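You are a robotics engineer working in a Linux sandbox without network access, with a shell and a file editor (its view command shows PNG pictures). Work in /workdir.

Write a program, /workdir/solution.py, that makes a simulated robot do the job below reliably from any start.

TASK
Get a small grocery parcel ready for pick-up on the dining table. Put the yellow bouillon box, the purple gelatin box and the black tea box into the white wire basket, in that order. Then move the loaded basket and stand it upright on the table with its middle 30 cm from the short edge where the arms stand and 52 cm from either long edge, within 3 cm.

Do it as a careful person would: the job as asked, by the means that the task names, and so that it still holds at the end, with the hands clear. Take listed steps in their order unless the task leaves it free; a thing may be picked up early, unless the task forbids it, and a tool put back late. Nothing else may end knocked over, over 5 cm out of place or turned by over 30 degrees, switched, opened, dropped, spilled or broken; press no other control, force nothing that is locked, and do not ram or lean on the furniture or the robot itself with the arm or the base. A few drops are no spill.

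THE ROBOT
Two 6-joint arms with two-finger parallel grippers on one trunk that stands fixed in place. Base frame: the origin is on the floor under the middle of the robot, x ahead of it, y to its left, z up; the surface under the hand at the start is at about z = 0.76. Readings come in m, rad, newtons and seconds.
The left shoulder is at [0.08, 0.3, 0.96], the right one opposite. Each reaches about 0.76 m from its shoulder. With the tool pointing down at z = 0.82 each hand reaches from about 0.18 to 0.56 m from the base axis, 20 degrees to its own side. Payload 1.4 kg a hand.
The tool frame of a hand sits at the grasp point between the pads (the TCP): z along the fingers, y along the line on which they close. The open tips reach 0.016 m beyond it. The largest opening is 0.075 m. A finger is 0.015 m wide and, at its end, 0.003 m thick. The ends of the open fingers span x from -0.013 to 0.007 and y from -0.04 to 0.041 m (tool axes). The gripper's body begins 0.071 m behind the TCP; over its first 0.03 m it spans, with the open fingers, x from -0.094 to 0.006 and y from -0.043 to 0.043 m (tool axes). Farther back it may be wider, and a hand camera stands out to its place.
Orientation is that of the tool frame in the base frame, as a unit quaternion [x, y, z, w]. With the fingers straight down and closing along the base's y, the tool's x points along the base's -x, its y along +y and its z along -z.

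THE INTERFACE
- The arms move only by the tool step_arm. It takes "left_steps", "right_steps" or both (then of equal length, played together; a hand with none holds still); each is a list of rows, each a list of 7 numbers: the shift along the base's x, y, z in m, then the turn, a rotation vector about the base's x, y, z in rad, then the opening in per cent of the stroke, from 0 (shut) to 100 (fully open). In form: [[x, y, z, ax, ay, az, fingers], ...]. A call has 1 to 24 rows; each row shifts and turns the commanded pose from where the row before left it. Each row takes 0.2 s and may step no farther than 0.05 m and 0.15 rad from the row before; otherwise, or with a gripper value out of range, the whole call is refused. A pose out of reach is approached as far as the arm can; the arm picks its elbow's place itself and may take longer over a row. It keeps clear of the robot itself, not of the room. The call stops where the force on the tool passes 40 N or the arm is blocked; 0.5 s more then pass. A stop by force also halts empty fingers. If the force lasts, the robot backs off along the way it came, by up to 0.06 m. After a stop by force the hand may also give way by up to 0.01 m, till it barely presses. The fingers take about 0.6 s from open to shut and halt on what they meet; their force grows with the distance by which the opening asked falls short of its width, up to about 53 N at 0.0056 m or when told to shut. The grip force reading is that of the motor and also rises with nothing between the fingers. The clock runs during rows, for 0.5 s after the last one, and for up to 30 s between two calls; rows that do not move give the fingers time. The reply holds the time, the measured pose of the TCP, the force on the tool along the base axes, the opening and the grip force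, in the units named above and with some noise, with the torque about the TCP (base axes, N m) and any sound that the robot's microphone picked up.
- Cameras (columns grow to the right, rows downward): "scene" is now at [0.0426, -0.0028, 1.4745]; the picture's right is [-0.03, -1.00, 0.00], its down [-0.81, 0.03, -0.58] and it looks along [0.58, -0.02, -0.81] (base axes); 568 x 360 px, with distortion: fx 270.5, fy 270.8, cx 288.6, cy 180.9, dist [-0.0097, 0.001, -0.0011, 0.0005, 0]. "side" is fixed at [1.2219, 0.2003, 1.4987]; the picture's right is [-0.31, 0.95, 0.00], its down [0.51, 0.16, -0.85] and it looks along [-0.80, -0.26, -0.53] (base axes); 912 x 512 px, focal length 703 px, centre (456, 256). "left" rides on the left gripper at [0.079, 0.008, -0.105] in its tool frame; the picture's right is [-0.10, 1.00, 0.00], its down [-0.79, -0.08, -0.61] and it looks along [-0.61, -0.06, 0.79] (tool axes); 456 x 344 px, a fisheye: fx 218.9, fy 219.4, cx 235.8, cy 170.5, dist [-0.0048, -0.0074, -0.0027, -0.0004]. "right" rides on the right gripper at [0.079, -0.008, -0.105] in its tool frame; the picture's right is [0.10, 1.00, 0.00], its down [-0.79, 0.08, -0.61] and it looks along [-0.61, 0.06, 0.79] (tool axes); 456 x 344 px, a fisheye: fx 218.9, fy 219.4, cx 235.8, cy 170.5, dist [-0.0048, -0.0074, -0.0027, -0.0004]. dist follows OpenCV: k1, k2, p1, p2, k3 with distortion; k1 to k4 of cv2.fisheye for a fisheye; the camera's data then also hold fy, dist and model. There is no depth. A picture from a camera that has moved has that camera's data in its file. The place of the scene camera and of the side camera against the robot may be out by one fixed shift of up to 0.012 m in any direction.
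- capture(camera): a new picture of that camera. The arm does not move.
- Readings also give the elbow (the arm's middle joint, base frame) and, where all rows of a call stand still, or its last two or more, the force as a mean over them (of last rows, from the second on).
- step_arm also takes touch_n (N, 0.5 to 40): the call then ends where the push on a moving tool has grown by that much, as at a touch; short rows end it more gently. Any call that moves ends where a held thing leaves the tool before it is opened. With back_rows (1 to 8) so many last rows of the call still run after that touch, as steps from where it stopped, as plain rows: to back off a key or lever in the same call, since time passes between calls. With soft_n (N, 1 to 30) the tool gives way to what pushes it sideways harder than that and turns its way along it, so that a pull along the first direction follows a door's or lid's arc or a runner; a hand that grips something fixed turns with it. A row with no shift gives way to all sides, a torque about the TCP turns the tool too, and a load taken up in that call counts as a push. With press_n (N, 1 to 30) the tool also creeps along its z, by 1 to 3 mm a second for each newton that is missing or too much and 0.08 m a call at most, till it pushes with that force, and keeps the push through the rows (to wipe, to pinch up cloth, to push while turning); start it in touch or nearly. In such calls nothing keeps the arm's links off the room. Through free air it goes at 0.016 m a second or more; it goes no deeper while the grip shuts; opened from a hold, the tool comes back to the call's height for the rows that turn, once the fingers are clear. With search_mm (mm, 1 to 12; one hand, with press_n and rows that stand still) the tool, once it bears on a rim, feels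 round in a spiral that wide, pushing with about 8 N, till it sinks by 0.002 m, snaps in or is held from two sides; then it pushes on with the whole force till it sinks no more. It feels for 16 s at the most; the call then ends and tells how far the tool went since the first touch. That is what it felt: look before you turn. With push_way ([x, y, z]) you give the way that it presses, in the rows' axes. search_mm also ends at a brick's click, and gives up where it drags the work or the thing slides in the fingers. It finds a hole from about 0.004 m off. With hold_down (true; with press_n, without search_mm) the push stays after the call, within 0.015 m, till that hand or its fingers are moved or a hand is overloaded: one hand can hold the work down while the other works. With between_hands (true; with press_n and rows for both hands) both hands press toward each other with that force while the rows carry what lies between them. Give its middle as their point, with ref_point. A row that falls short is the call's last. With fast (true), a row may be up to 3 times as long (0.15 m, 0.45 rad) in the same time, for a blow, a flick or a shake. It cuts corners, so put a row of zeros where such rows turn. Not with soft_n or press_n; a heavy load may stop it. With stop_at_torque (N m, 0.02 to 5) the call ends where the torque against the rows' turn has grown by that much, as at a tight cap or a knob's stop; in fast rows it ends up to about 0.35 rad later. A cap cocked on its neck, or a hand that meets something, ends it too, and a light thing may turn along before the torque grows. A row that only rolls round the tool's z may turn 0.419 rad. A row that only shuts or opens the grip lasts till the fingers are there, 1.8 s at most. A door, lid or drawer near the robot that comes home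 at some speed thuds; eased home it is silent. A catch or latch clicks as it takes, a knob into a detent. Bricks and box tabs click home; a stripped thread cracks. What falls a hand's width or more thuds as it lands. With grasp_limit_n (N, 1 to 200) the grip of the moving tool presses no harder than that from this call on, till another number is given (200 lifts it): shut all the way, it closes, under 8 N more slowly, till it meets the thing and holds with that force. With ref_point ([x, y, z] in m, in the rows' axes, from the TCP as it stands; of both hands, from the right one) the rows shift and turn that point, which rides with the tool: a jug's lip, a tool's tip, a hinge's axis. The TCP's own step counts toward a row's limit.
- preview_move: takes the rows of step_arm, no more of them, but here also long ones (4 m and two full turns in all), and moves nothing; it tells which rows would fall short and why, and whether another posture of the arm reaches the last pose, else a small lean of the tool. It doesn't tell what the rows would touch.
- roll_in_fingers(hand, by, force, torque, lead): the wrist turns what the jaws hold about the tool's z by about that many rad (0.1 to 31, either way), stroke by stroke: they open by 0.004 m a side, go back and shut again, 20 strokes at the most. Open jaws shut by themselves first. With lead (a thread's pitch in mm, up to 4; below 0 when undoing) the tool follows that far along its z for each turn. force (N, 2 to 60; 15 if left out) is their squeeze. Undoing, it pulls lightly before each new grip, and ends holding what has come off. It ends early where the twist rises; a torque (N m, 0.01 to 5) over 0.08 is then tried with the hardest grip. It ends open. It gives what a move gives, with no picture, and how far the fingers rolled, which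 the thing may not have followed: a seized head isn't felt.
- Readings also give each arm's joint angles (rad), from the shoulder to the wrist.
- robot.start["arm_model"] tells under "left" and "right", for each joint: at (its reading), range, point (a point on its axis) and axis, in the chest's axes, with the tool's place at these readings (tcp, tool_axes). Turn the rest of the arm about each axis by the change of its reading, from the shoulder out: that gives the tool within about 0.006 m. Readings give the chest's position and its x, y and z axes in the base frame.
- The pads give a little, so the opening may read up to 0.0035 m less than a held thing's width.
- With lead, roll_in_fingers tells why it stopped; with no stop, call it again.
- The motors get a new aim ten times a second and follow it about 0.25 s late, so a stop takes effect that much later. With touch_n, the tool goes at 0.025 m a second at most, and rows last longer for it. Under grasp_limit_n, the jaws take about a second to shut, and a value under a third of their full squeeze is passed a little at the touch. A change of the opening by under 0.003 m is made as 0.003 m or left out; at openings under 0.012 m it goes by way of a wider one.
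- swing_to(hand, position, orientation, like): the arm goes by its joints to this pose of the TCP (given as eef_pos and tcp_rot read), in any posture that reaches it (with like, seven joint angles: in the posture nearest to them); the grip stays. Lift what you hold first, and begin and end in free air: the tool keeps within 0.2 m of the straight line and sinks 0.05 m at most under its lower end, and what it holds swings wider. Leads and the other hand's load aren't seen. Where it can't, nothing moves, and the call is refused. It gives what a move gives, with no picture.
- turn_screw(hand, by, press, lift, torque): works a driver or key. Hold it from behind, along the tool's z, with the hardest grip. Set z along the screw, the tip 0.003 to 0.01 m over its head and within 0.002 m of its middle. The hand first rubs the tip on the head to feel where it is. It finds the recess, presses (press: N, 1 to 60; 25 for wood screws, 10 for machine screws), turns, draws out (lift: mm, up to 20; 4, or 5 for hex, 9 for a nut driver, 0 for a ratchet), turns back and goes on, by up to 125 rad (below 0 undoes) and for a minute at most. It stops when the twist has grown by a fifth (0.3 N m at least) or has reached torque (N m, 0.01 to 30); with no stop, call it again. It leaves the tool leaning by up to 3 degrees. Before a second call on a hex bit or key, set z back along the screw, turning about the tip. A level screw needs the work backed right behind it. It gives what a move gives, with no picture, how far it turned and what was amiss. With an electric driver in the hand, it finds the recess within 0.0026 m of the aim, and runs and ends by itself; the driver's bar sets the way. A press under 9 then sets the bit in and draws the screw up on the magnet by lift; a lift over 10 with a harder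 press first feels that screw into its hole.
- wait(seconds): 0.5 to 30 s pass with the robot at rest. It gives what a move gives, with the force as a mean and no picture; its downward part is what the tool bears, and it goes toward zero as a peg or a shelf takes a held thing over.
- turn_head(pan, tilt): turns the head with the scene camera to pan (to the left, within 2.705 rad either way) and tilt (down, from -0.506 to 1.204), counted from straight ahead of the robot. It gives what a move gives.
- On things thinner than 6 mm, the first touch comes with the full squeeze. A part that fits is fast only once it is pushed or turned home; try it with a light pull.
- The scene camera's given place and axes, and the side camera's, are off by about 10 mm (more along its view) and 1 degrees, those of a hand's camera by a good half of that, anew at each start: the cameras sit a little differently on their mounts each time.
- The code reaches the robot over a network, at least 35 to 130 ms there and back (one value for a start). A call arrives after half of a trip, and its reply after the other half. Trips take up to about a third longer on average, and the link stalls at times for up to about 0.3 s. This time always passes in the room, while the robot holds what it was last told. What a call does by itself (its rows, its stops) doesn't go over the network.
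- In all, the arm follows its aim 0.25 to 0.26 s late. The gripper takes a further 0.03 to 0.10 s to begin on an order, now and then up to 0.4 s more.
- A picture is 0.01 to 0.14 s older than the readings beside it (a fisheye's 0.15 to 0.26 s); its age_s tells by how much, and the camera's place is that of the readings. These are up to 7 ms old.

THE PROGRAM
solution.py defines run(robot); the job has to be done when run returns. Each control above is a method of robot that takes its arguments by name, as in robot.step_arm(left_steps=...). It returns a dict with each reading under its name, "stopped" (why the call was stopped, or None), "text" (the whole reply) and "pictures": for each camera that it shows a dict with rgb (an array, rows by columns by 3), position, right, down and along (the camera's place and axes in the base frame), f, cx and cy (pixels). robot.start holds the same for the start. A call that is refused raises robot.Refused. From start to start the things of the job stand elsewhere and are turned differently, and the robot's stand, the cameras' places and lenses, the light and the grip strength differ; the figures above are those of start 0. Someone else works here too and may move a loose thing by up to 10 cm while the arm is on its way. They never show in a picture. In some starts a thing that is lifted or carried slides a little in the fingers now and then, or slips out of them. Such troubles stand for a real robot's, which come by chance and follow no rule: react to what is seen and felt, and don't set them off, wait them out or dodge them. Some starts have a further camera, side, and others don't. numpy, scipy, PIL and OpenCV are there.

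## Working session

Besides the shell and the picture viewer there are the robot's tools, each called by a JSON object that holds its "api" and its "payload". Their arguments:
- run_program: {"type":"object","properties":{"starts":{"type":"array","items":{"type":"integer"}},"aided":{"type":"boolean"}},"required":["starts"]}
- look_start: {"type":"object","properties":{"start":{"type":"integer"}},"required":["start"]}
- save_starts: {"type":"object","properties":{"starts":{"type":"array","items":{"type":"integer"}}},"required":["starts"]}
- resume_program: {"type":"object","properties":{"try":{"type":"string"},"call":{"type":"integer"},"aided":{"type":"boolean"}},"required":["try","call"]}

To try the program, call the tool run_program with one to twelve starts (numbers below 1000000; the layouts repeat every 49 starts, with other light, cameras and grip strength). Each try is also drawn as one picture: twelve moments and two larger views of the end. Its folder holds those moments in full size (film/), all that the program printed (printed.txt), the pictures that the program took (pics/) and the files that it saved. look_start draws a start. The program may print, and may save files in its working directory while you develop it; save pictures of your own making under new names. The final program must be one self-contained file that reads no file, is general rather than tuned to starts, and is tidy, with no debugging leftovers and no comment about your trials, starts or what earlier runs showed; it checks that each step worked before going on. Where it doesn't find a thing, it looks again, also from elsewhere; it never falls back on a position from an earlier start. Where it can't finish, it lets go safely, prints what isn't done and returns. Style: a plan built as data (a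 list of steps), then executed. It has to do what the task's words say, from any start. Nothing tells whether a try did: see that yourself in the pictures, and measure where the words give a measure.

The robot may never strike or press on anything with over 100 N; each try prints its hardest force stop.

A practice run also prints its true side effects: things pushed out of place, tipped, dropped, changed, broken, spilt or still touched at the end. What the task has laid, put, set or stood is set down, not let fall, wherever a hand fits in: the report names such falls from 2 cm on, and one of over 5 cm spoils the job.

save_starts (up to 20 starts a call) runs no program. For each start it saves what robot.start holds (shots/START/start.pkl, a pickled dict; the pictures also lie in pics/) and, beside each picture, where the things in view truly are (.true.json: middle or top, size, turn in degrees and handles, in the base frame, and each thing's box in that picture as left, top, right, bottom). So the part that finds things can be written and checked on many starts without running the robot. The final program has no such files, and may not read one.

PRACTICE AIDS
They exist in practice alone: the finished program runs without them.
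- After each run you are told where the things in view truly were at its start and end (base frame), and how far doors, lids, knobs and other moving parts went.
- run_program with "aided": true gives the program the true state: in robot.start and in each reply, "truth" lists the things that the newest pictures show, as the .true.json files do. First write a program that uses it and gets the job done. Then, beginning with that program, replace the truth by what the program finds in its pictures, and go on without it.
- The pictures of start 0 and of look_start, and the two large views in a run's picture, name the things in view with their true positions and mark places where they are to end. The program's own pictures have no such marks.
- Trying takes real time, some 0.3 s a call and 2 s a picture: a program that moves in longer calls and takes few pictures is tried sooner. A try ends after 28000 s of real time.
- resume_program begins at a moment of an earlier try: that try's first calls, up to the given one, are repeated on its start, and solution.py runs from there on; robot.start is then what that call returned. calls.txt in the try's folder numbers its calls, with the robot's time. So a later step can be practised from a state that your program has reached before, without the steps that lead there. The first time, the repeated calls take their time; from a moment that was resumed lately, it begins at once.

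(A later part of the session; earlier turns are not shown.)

```bash
cd /workdir; cat xlib2.py dog.py mock.py common.py; cat t5.py
```

```text
import pickle,time
class X:
    def __init__(s,robot):
        s.r=robot; s.last=robot.start; s.log=[('start',None,robot.start)]; s.grip={'left':100,'right':100}; s.cal=Calibration()
        s.aim={h:s.read(h) for h in SIDE}; s.T={t['name']:t for t in robot.start.get('truth',[])}
    def read(s,h): return pose(s.last[h+'_eef_pos'],Rotation.from_quat(s.last[h+'_tcp_rot']).as_rotvec())
    def q(s,h): return np.delete(s.last[h+'_joint angles'],2)
    def tool(s,h): return s.cal.tool(h,s.q(h))
    def call(s,name,**k):
        r=getattr(s.r,name)(**k); s.log.append((name,k,r))
        if 'left_eef_pos' in r: s.last=r
        for t in r.get('truth',[]): s.T[t['name']]=t
        return r
    def look(s,cam):
        r=s.call('capture',camera=cam); v=View(cam,r['pictures'][cam],s.q(cam) if cam in SIDE else None)
        if cam!='side': v.pose=s.cal.camera(v)
        return v
    def play(s,paths,hold=1,**k):
        rows={}
        for h,P in paths.items():
            rows[h]=[]
            for T in P:
                rows[h].append([*(T[:3,3]-s.aim[h][:3,3]).tolist(),*Rotation.from_matrix(T[:3,:3]@s.aim[h][:3,:3].T).as_rotvec().tolist(),float(s.grip[h])]); s.aim[h]=T
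            rows[h]+=[[0,0,0,0,0,0,float(s.grip[h])]]*hold
        for i in range(0,len(rows[h]),24):
            r=s.call('step_arm',**{h+'_steps':rows[h][i:i+24] for h in rows},**k)
            if 'out of reach' in r['text']: print('REACH',[l for l in r['text'].split('\n') if 'reach' in l])
            if r['stopped']:
                print('STOP',r['stopped']); s.aim.update({h:s.read(h) for h in rows}); break
        return r
    def joint(s,goals,**k):
        goals={h:(s.cal.joints(h,g) if g.ndim==2 else g) for h,g in goals.items()}
        assert all(within_limits(g,.01) for g in goals.values()),goals
        Q={h:np.nan_to_num(inverse(h,s.aim[h]),nan=0) for h in goals}
        n=max(int(max(abs(goals[h]-Q[h]).max()/.06,abs((goals[h]-Q[h])[1:4].sum())/.06))+1 for h in goals)
        return s.play({h:forward(h,np.linspace(Q[h],goals[h],n+1)[1:])[0] for h in goals},**k)
    def line(s,goals,v=.015,**k):
        G={h:forward(h,s.cal.joints(h,g))[0] for h,g in goals.items()}; assert all(np.isfinite(g).all() for g in G.values())
        D={h:np.r_[G[h][:3,3]-s.aim[h][:3,3],Rotation.from_matrix(G[h][:3,:3]@s.aim[h][:3,:3].T).as_rotvec()] for h in G}
        n=max(int(max(norm(d[:3])/v,norm(d[3:])/.08))+1 for d in D.values())
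        return s.play({h:[shifted(pose(turn=d[3:]*t)@shifted(s.aim[h],-s.aim[h][:3,3]),s.aim[h][:3,3]+d[:3]*t) for t in np.arange(1,n+1)/n] for h,d in D.items()},**k)
    def settle(s,h,goal,n=3):
        G=forward(h,s.cal.joints(h,goal))[0]
        for i in range(n):
            R=s.read(h); d=np.r_[G[:3,3]-R[:3,3],Rotation.from_matrix(G[:3,:3]@R[:3,:3].T).as_rotvec()]
            if norm(d[:3])<.0012: break
            s.call('step_arm',**{h+'_steps':[[*d.tolist(),float(s.grip[h])]]})
        s.aim[h]=G; return (s.tool(h)[:3,3]-goal[:3,3])*1000
    def fingers(s,h,pc,**k):
        s.grip[h]=pc; return s.play({h:[]},hold=2,**k)
    def park(s):
        s.line({h:shifted(s.tool(h),[0,0,.965-s.tool(h)[2,3]]) for h in SIDE},v=.03)
        s.joint(s.PARK)
    PARK={h:np.array([-.5,-.35,1.85,1.3,np.pi/2,0.]) for h in SIDE}
    def calibrate(s,n=6,hands=SIDE):
        s.park(); assert s.cal.relocate(s.look('scene')); rng=np.random.default_rng(1); b=s.cal.basket()[:3,3]+[0,0,.08]
        for h in hands:
            q=rng.uniform([-.6,-.6,.6,.2,.6,-1.7],[1.2,.8,2.3,1.45,2.5,1.7],(40000,6)); T=forward(h,q)[0]; c=place(T,np.array([[.079,0,-.105]]))[:,0]
            ok=(T[:,2,3]>1.0)&(T[:,2,3]<1.12)&(c[:,2]>1.02)&(T[:,0,3]>.27)&(abs(T[:,1,3]-.2*SIDE[h])<.27)&(((b-c)*(T[:,:3,:3]@[-.4,0,.917])).sum(1)>.93*norm(b-c))
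            q=q[ok]; ch=[np.argmin(norm(q-s.q(h)))]
            for i in range(n-1): ch.append(np.argmax(norm(q[:,None]-q[ch]).min(1)))
            out=[]
            for i in ch:
                s.joint({h:q[i]}); ok=s.cal.track(s.look(h)); out.append(f"{'' if ok else 'X'}{s.cal.last.matched}/{s.cal.last.share:.2f}")
            print(h,*out); s.joint({h:s.PARK[h]})
    def thing(s,name):
        t=s.T[name]; return flat_pose(t['centre'][0],t['centre'][1],np.radians(t['yaw']),t['centre'][2])
    def dump(s): pickle.dump((s.log,s.cal.state),open('log.pkl','wb'))
import os as _os, sys as _sys, threading as _th, time as _time
def _watch(cpu=420, wall=1500):
    t0=_time.monotonic()
    while _time.process_time()<cpu and _time.monotonic()-t0<wall: _th.Event().wait(2)
    print('WATCHDOG',_time.process_time(),_time.monotonic()-t0,flush=True)
    import ctypes
    ctypes.pythonapi.PyThreadState_SetAsyncExc(ctypes.c_ulong(_MAIN),ctypes.py_object(KeyboardInterrupt))
    _th.Event().wait(20); _os._exit(3)
_run=run
def run(robot):
    global _MAIN
    _MAIN=_th.get_ident()
    _th.Thread(target=_watch,daemon=True).start()
    return _run(robot)
import sys,signal,importlib.util
from common import *; from kin import *
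class Mock:
    class Refused(Exception): pass
    def __init__(s,n):
        s.start,T=load(n); s.start['truth']=list(T.values()); s.n=0; s.pics=0
        s.p={h:np.array(s.start[h+'_eef_pos']) for h in SIDE}; s.R={h:Rot.from_quat(s.start[h+'_tcp_rot']) for h in SIDE}; s.g={h:.075 for h in SIDE}
    def rep(s):
        r=dict(s.start); r['pictures']={}; s.n+=1; assert s.n<3000
        for h in SIDE: r[h+'_eef_pos']=list(s.p[h]); r[h+'_tcp_rot']=list(s.R[h].as_quat()); r[h+'_finger_gap']=s.g[h]; r[h+'_joint angles']=list(np.insert(ik(h,s.p[h],s.R[h].as_matrix())[0],2,0))
        return r
    def step_arm(s,**k):
        for h in SIDE:
            rows=k.get(h+'_steps') or []; assert len(rows)<=24
            for r in rows:
                assert np.linalg.norm(r[:3])<=.05 and np.linalg.norm(r[3:6])<=.15 and 0<=r[6]<=100
                s.p[h]=s.p[h]+r[:3]; s.R[h]=Rot.from_rotvec(r[3:6])*s.R[h]; s.g[h]=r[6]*.00075
                q,sl,mg=ik(h,s.p[h],s.R[h].as_matrix())
                if sl<0 or mg<0: print('  mock: out of reach',h,s.p[h],sl,mg)
        return s.rep()
    def wait(s,seconds): return s.rep()
    def capture(s,camera): s.pics+=1; return dict(text='',stopped=None,truth=s.start['truth'],pictures={camera:s.start['pictures'][camera]})
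signal.alarm(120)
sp=importlib.util.spec_from_file_location('sol','/workdir/solution.py'); m=importlib.util.module_from_spec(sp); sp.loader.exec_module(m)
os.makedirs('/tmp/mock',exist_ok=True); os.chdir('/tmp/mock')
for n in sys.argv[1:]:
    r=Mock(int(n)); m.run(r); print('MOCK OK',n,'calls',r.n,'pics',r.pics)
import json,glob,pickle,os,numpy as np,cv2
np.set_printoptions(precision=4,suppress=True,linewidth=170)
def load(s):
    st=pickle.load(open(f'/workdir/shots/{s}/start.pkl','rb'))
    T={}
    for f in glob.glob(f'/workdir/shots/{s}/pics/*.true.json'):
        for t in json.load(open(f))['things']: T[t['name']]=t
    return st,T
STARTS=sorted(int(x) for x in os.listdir('/workdir/shots'))
def save(name,rgb,k=1):
    if k!=1: rgb=cv2.resize(rgb,None,fx=k,fy=k,interpolation=cv2.INTER_CUBIC)
    cv2.imwrite('/workdir/v/'+name,rgb[:,:,::-1] if rgb.ndim==3 else rgb)
def grid(ims,cols):
    h=max(i.shape[0] for i in ims); w=max(i.shape[1] for i in ims)
    ims=[cv2.copyMakeBorder(i,0,h-i.shape[0],0,w-i.shape[1],0) for i in ims]
    while len(ims)%cols: ims.append(ims[0]*0)
    return np.vstack([np.hstack(ims[i:i+cols]) for i in range(0,len(ims),cols)])
def views(run):
    from core import View,Calibration,SIDE
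    log,state=pickle.load(open(f'/workdir/runs/{run}/log.pkl','rb')); c=Calibration(); c.state=state; out=[]
    for i,(name,k,r) in enumerate(log):
        if name!='capture': last=r; continue
        h=k['camera']; v=View(h,r['pictures'][h],np.delete(last[h+'_joint angles'],2) if h in SIDE else None)
        if h!='side': v.pose=c.camera(v)
        v.last=last; v.i=i; v.truth={t['name']:t for t in r.get('truth',[])}; out.append(v)
    return c,out,log
from common import *; from core import *
D=pickle.load(open('fing.pkl','rb'))
ZI=np.array([.01,-.01,-.03]); ZO=np.array([.01,0,-.01,-.02,-.03,-.04])
def model(p):
    P=[];Wy=[];S=[]
    for s in (1,-1):
        for Z,Y,X,sg in ((ZI,p[:3],lambda z:-.008+(z-.016)*.9,-1),(ZO,p[3:],lambda z:.006+0*z,1)):
            z=np.linspace(Z[0]-.001,Z[-1]+.001,14); f=lambda z:np.c_[X(z),s*(.0375+np.interp(-z,-Z,Y)),z]
            P.append(f(z)); Wy.append(f(z-.0005)); S+=[s*sg]*14
    return np.vstack(P),np.vstack(Wy),np.array(S)
p=np.array([0,.0005,.001,.004,.006,.008,.011,.015,.02]); X=np.array([d[3] for d in D]); N=len(p)
for reach in (7,7,5,4,3,3):
    P,Q,S=model(p); M=[]
    for (v,g,m,x0,C),x in zip(D,X):
        cam=inv(m@pose(x[:3],x[3:])); uv=v.pixels(place(cam,P))[0]; t=v.pixels(place(cam,Q))[0]-uv; t/=norm(t)[:,None]; n=t[:,::-1]*[1,-1]*S[:,None]
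        o=np.arange(-reach,reach+.1,.25); at=uv[:,None]+n[:,None]*o[:,None]; d=sample(g,at+n[:,None])-sample(g,at-n[:,None]); i=d.argmax(1)
        M.append((uv+n*o[i,None],n,d.max(1)>12))
    def res(z):
        P=model(z[:N])[0]; o=[]
        for (v,g,m,x0,C),x,(uv,n,ok) in zip(D,z[N:].reshape(-1,6),M):
            o+=[((v.pixels(place(inv(m@pose(x[:3],x[3:])),P))[0]-uv)*n).sum(1)[ok]/.4,np.linalg.cholesky(np.linalg.inv(C)).T@(x-x0)]
        return np.concatenate(o)
    o=optimize.least_squares(res,np.r_[p,X.ravel()],loss='soft_l1',x_scale=.003,max_nfev=12); p=o.x[:N]; X=o.x[N:].reshape(-1,6); print(reach,np.median(abs(o.fun))*.4,len(o.fun),p*1000)
for d,x in zip(D,X): print(((x-d[3])[:3]*1000).round(1),np.degrees((x-d[3])[3:]).round(2),'| final',(x[:3]*1000).round(1),np.degrees(x[3:]).round(2))
```

```bash
cd /workdir; cat summ.py; python3 summ.py | cut -c1-220; cat e2.py
```

```text
import json,glob,pickle,os,numpy as np
for s in sorted(int(x) for x in os.listdir('shots')):
    T={}
    for f in glob.glob(f'shots/{s}/pics/*.true.json'):
        for t in json.load(open(f))['things']: T[t['name']]=t
    st=pickle.load(open(f'shots/{s}/start.pkl','rb'))
    out=f'{s:2d} '
    for n in ['bouillon box','box of gelatin','box of black tea','freezer basket','dining table']:
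        t=T.get(n)
        if t: out+=f"| {n[-7:]} {(t.get('centre') or t.get('top'))} {t['yaw']:.0f} "
        else: out+=f'| {n} NONE '
    print(out, [k for k in T if k not in ['bouillon box','box of gelatin','box of black tea','freezer basket','dining table','chest basket']])
print({n:t['size'] for n,t in T.items()})
 0 | lon box [0.525, 0.343, 0.796] -93 | gelatin [0.461, -0.387, 0.797] 25 | ack tea [0.694, -0.309, 0.797] 40 |  basket [0.501, 0.083, 0.845] 0 | g table [1.36, -0.07, 0.76] -90  []
 1 | lon box [0.468, 0.423, 0.796] -146 | gelatin [0.412, -0.31, 0.797] 66 | ack tea [0.54, -0.327, 0.797] 51 |  basket [0.501, 0.132, 0.845] 0 | g table [1.36, 0.03, 0.76] -90  []
 2 | lon box [0.381, 0.35, 0.796] 30 | gelatin [0.509, -0.238, 0.797] 110 | ack tea [0.643, -0.256, 0.797] 167 |  basket [0.497, 0.03, 0.845] 0 | g table [1.36, -0.07, 0.76] -90  []
 3 | lon box [0.406, 0.417, 0.796] -144 | gelatin [0.452, -0.301, 0.797] -69 | ack tea [0.592, -0.327, 0.797] -50 |  basket [0.47, 0.025, 0.845] 0 | g table [1.36, -0.02, 0.76] -90  []
 4 | lon box [0.477, 0.267, 0.796] 145 | gelatin [0.498, -0.414, 0.797] 168 | ack tea [0.625, -0.432, 0.797] -47 |  basket [0.564, -0.133, 0.845] 0 | g table [1.41, -0.02, 0.76] -90  []
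 5 | lon box [0.45, 0.224, 0.796] 83 | gelatin [0.487, -0.295, 0.797] -81 | ack tea [0.707, -0.341, 0.797] 132 |  basket [0.516, -0.031, 0.845] 0 | dining table NONE  []
 6 | lon box [0.554, 0.115, 0.796] 60 | gelatin [0.501, -0.472, 0.797] 161 | ack tea [0.678, -0.378, 0.797] 105 |  basket [0.515, -0.207, 0.845] 0 | g table [1.41, -0.02, 0.76] -90  []
 7 | lon box [0.569, 0.4, 0.796] 124 | gelatin [0.524, -0.358, 0.797] 30 | ack tea [0.737, -0.205, 0.797] -107 |  basket [0.482, -0.047, 0.845] 0 | dining table NONE  []
 8 | lon box [0.53, 0.434, 0.796] -112 | gelatin [0.342, -0.237, 0.797] -111 | ack tea [0.518, -0.358, 0.797] -127 |  basket [0.565, 0.047, 0.845] 0 | g table [1.31, -0.02, 0.76] -90  []
 9 | lon box [0.437, 0.442, 0.796] -158 | gelatin [0.574, -0.163, 0.797] -88 | ack tea [0.708, -0.039, 0.797] 112 |  basket [0.5, 0.127, 0.845] 0 | dining table NONE  []
10 | lon box [0.532, 0.319, 0.796] -107 | gelatin [0.413, -0.373, 0.797] -56 | ack tea [0.676, -0.283, 0.797] 178 |  basket [0.472, 0.038, 0.845] 0 | g table [1.36, -0.02, 0.76] -90  []
11 | lon box [0.456, 0.417, 0.796] 148 | gelatin [0.446, -0.378, 0.797] -103 | ack tea [0.6, -0.26, 0.797] 71 |  basket [0.586, 0.142, 0.845] 0 | g table [1.36, 0.03, 0.76] -90  []
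12 | lon box [0.757, 0.31, 0.796] -24 | gelatin [0.329, -0.241, 0.797] -136 | ack tea [0.535, -0.271, 0.797] 1 |  basket [0.555, 0.101, 0.845] -45 | g table [1.089, -0.693, 0.76] -135  []
13 | lon box [0.483, 0.328, 0.796] -58 | gelatin [0.512, -0.374, 0.797] -130 | ack tea [0.653, -0.372, 0.797] 102 |  basket [0.48, 0.043, 0.845] 0 | g table [1.41, 0.03, 0.76] -90  []
14 | lon box [0.52, 0.107, 0.796] -171 | gelatin [0.399, -0.46, 0.797] 96 | ack tea [0.682, -0.421, 0.797] -96 |  basket [0.426, -0.169, 0.845] 0 | dining table NONE  []
15 | lon box [0.491, 0.373, 0.796] -152 | gelatin [0.43, -0.073, 0.797] -120 | ack tea [0.602, -0.235, 0.797] 48 |  basket [0.584, 0.089, 0.845] 0 | g table [1.36, -0.02, 0.76] -90  []
16 | lon box [0.509, 0.226, 0.796] -137 | gelatin [0.472, -0.428, 0.797] -57 | ack tea [0.625, -0.321, 0.797] 173 |  basket [0.451, -0.036, 0.845] 0 | g table [1.31, 0.03, 0.76] -90  []
17 | lon box [0.417, 0.268, 0.796] -104 | gelatin [0.414, -0.398, 0.797] -113 | ack tea [0.544, -0.421, 0.797] 106 |  basket [0.486, 0.013, 0.845] 0 | g table [1.36, -0.02, 0.76] -90  []
18 | lon box [0.536, 0.225, 0.796] 95 | gelatin [0.519, -0.422, 0.797] 76 | ack tea [0.69, -0.488, 0.797] -167 |  basket [0.608, -0.029, 0.845] 0 | g table [1.41, -0.02, 0.76] -90  []
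19 | lon box [0.434, 0.459, 0.796] 72 | gelatin [0.43, -0.285, 0.797] 140 | ack tea [0.492, -0.175, 0.797] -172 |  basket [0.404, 0.101, 0.845] 0 | g table [1.31, -0.02, 0.76] -90  []
20 | lon box [0.373, 0.215, 0.796] 140 | gelatin [0.428, -0.435, 0.797] 98 | ack tea [0.632, -0.45, 0.797] -1 |  basket [0.483, -0.035, 0.845] 0 | dining table NONE  []
21 | lon box [0.436, 0.37, 0.796] -178 | gelatin [0.465, -0.437, 0.797] 37 | ack tea [0.588, -0.33, 0.797] -117 |  basket [0.577, -0.035, 0.845] 0 | dining table NONE  []
22 | lon box [0.567, 0.07, 0.796] 24 | gelatin [0.463, -0.533, 0.797] 4 | ack tea [0.711, -0.522, 0.797] 13 |  basket [0.521, -0.213, 0.845] 0 | dining table NONE  []
23 | lon box [0.537, 0.392, 0.796] 95 | gelatin [0.441, -0.396, 0.797] -47 | ack tea [0.672, -0.315, 0.797] 29 |  basket [0.523, -0.006, 0.845] 0 | dining table NONE  []
24 | lon box [0.42, 0.222, 0.796] 17 | gelatin [0.47, -0.464, 0.797] 108 | ack tea [0.676, -0.32, 0.797] -125 |  basket [0.431, -0.184, 0.845] 0 | dining table NONE  []
25 | lon box [0.446, 0.211, 0.796] 80 | gelatin [0.404, -0.451, 0.797] 29 | ack tea [0.677, -0.246, 0.797] 20 |  basket [0.444, -0.049, 0.845] 0 | dining table NONE  []
26 | lon box [0.502, 0.337, 0.796] 121 | gelatin [0.521, -0.323, 0.797] -157 | ack tea [0.677, -0.322, 0.797] 73 |  basket [0.467, -0.017, 0.845] 0 | dining table NONE  []
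27 | lon box [0.476, 0.339, 0.796] 74 | gelatin [0.539, -0.378, 0.797] -128 | ack tea [0.719, -0.282, 0.797] -20 |  basket [0.534, -0.018, 0.845] 0 | dining table NONE  []
28 | lon box [0.526, 0.423, 0.796] -98 | gelatin [0.447, -0.237, 0.797] 104 | ack tea [0.611, -0.307, 0.797] -175 |  basket [0.463, 0.024, 0.845] 0 | g table [1.41, 0.03, 0.76] -90  []
29 | lon box [0.598, 0.437, 0.796] -80 | gelatin [0.523, -0.273, 0.797] 94 | ack tea [0.752, -0.326, 0.797] -177 |  basket [0.502, 0.058, 0.845] 0 | dining table NONE  []
30 | lon box [0.373, 0.338, 0.796] 141 | gelatin [0.345, -0.292, 0.797] 83 | ack tea [0.483, -0.366, 0.797] 108 |  basket [0.509, -0.013, 0.845] 0 | g table [1.31, -0.02, 0.76] -90  []
31 | lon box [0.578, 0.349, 0.796] 156 | gelatin [0.435, -0.15, 0.797] 97 | ack tea [0.679, -0.276, 0.797] 122 |  basket [0.54, 0.106, 0.845] 0 | dining table NONE  []
32 | lon box [0.404, 0.292, 0.796] 50 | gelatin [0.466, -0.132, 0.797] -95 | ack tea [0.523, -0.392, 0.797] 125 |  basket [0.601, 0.001, 0.845] 0 | dining table NONE  []
33 | lon box [0.392, 0.149, 0.796] 102 | gelatin [0.499, -0.423, 0.797] 118 | ack tea [0.698, -0.409, 0.797] -160 |  basket [0.472, -0.114, 0.845] 0 | g table [1.36, 0.03, 0.76] -90  []
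34 | lon box [0.587, 0.365, 0.796] 101 | gelatin [0.448, -0.21, 0.797] 31 | ack tea [0.628, -0.361, 0.797] 160 |  basket [0.575, 0.056, 0.845] 0 | g table [1.36, -0.07, 0.76] -90  []
35 | lon box [0.41, 0.159, 0.796] -44 | gelatin [0.382, -0.458, 0.797] 62 | ack tea [0.597, -0.467, 0.797] 86 |  basket [0.507, -0.181, 0.845] 0 | dining table NONE  []
36 | lon box [0.441, 0.308, 0.796] -178 | gelatin [0.448, -0.404, 0.797] 167 | ack tea [0.626, -0.314, 0.797] 8 |  basket [0.421, -0.169, 0.845] 0 | dining table NONE  []
37 | lon box [0.409, 0.421, 0.796] 155 | gelatin [0.34, -0.253, 0.797] -9 | ack tea [0.583, -0.254, 0.797] 143 |  basket [0.434, 0.155, 0.845] 0 | g table [1.31, -0.02, 0.76] -90  []
39 | lon box [0.49, 0.334, 0.796] -106 | gelatin [0.359, -0.322, 0.797] 140 | ack tea [0.513, -0.378, 0.797] 126 |  basket [0.477, -0.029, 0.845] 0 | g table [1.31, -0.02, 0.76] -90  []
40 | lon box [0.416, 0.1, 0.796] -15 | gelatin [0.403, -0.465, 0.797] -144 | ack tea [0.545, -0.455, 0.797] 10 |  basket [0.456, -0.158, 0.845] 0 | dining table NONE  []
41 | lon box [0.485, 0.169, 0.796] 49 | gelatin [0.432, -0.488, 0.797] 7 | ack tea [0.737, -0.403, 0.797] 94 |  basket [0.579, -0.201, 0.845] 0 | dining table NONE  []
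42 | lon box [0.568, 0.492, 0.796] -71 | gelatin [0.484, 0.01, 0.797] -137 | ack tea [0.605, -0.078, 0.797] -125 |  basket [0.647, 0.209, 0.845] 0 | g table [1.41, 0.03, 0.76] -90  []
43 | lon box [0.456, 0.46, 0.796] 160 | gelatin [0.427, -0.255, 0.797] 102 | ack tea [0.578, -0.18, 0.797] 50 |  basket [0.551, 0.197, 0.845] 0 | dining table NONE  []
45 | lon box [0.482, 0.251, 0.796] -3 | gelatin [0.474, -0.453, 0.797] 94 | ack tea [0.649, -0.433, 0.797] 34 |  basket [0.468, -0.018, 0.845] 0 | g table [1.41, -0.07, 0.76] -90  []
46 | lon box [0.541, 0.144, 0.796] -142 | gelatin [0.448, -0.536, 0.797] 3 | ack tea [0.464, -0.439, 0.797] 83 |  basket [0.485, -0.15, 0.845] 0 | g table [1.36, -0.07, 0.76] -90  []
47 | lon box [0.612, 0.419, 0.796] -135 | gelatin [0.384, -0.157, 0.797] -120 | ack tea [0.611, -0.183, 0.797] -18 |  basket [0.413, 0.116, 0.845] 0 | g table [1.36, -0.02, 0.76] -90  []
48 | lon box [0.466, 0.387, 0.796] 87 | gelatin [0.46, -0.232, 0.797] 102 | ack tea [0.608, -0.149, 0.797] -162 |  basket [0.664, 0.115, 0.845] 0 | g table [1.41, -0.07, 0.76] -90  []
61 | lon box [0.757, 0.31, 0.796] -24 | gelatin [0.329, -0.241, 0.797] -136 | ack tea [0.535, -0.271, 0.797] 1 |  basket [0.555, 0.101, 0.845] -45 | g table [1.089, -0.693, 0.76] -135  []
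110 | lon box [0.757, 0.31, 0.796] -24 | gelatin [0.329, -0.241, 0.797] -136 | ack tea [0.535, -0.271, 0.797] 1 |  basket [0.555, 0.101, 0.845] -45 | g table [1.089, -0.693, 0.76] -135  []
{'bouillon box': [0.088, 0.024, 0.072], 'chest basket': [0.18, 0.34], 'box of gelatin': [0.085, 0.03, 0.075], 'box of black tea': [0.12, 0.065, 0.075], 'freezer basket': [0.206, 0.392, 0.17], 'dining table': [0.94, 1.94]
def run(robot):
    x=X(robot); x.calibrate(8); side=robot.start['pictures']['side']
    for h in SIDE:
        x.joint({h:tool_pose([.45,.3*SIDE[h],1.12],.3*SIDE['left'],1.0)})
        for g in (0,33,66,100): x.fingers(h,g); x.look(h)
        if h=='left':
            p=np.array([.42,.16,1.03]); d=p+[0,0,.06]-side['position']; hd=np.arctan2(-d[1],-d[0]); tl=np.arctan2(-d[2],norm(d[:2]))
            for roll,g in ((0,100),(np.pi/2,100),(np.pi/2,0),(0,0)):
                x.joint({h:tool_pose(p,hd,tl,roll)}); x.fingers(h,g); x.look('side')
            x.fingers(h,100)
        x.joint({h:x.PARK[h]})
        for p,hd,tl in (([.4,.4*SIDE[h],.98],0,.1),([.42,.45*SIDE[h],1.0],.6*SIDE[h],.35)):
            x.joint({h:tool_pose(p,hd,tl)}); x.look(h)
        x.joint({h:x.PARK[h]})
    x.look('side'); x.dump()
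```

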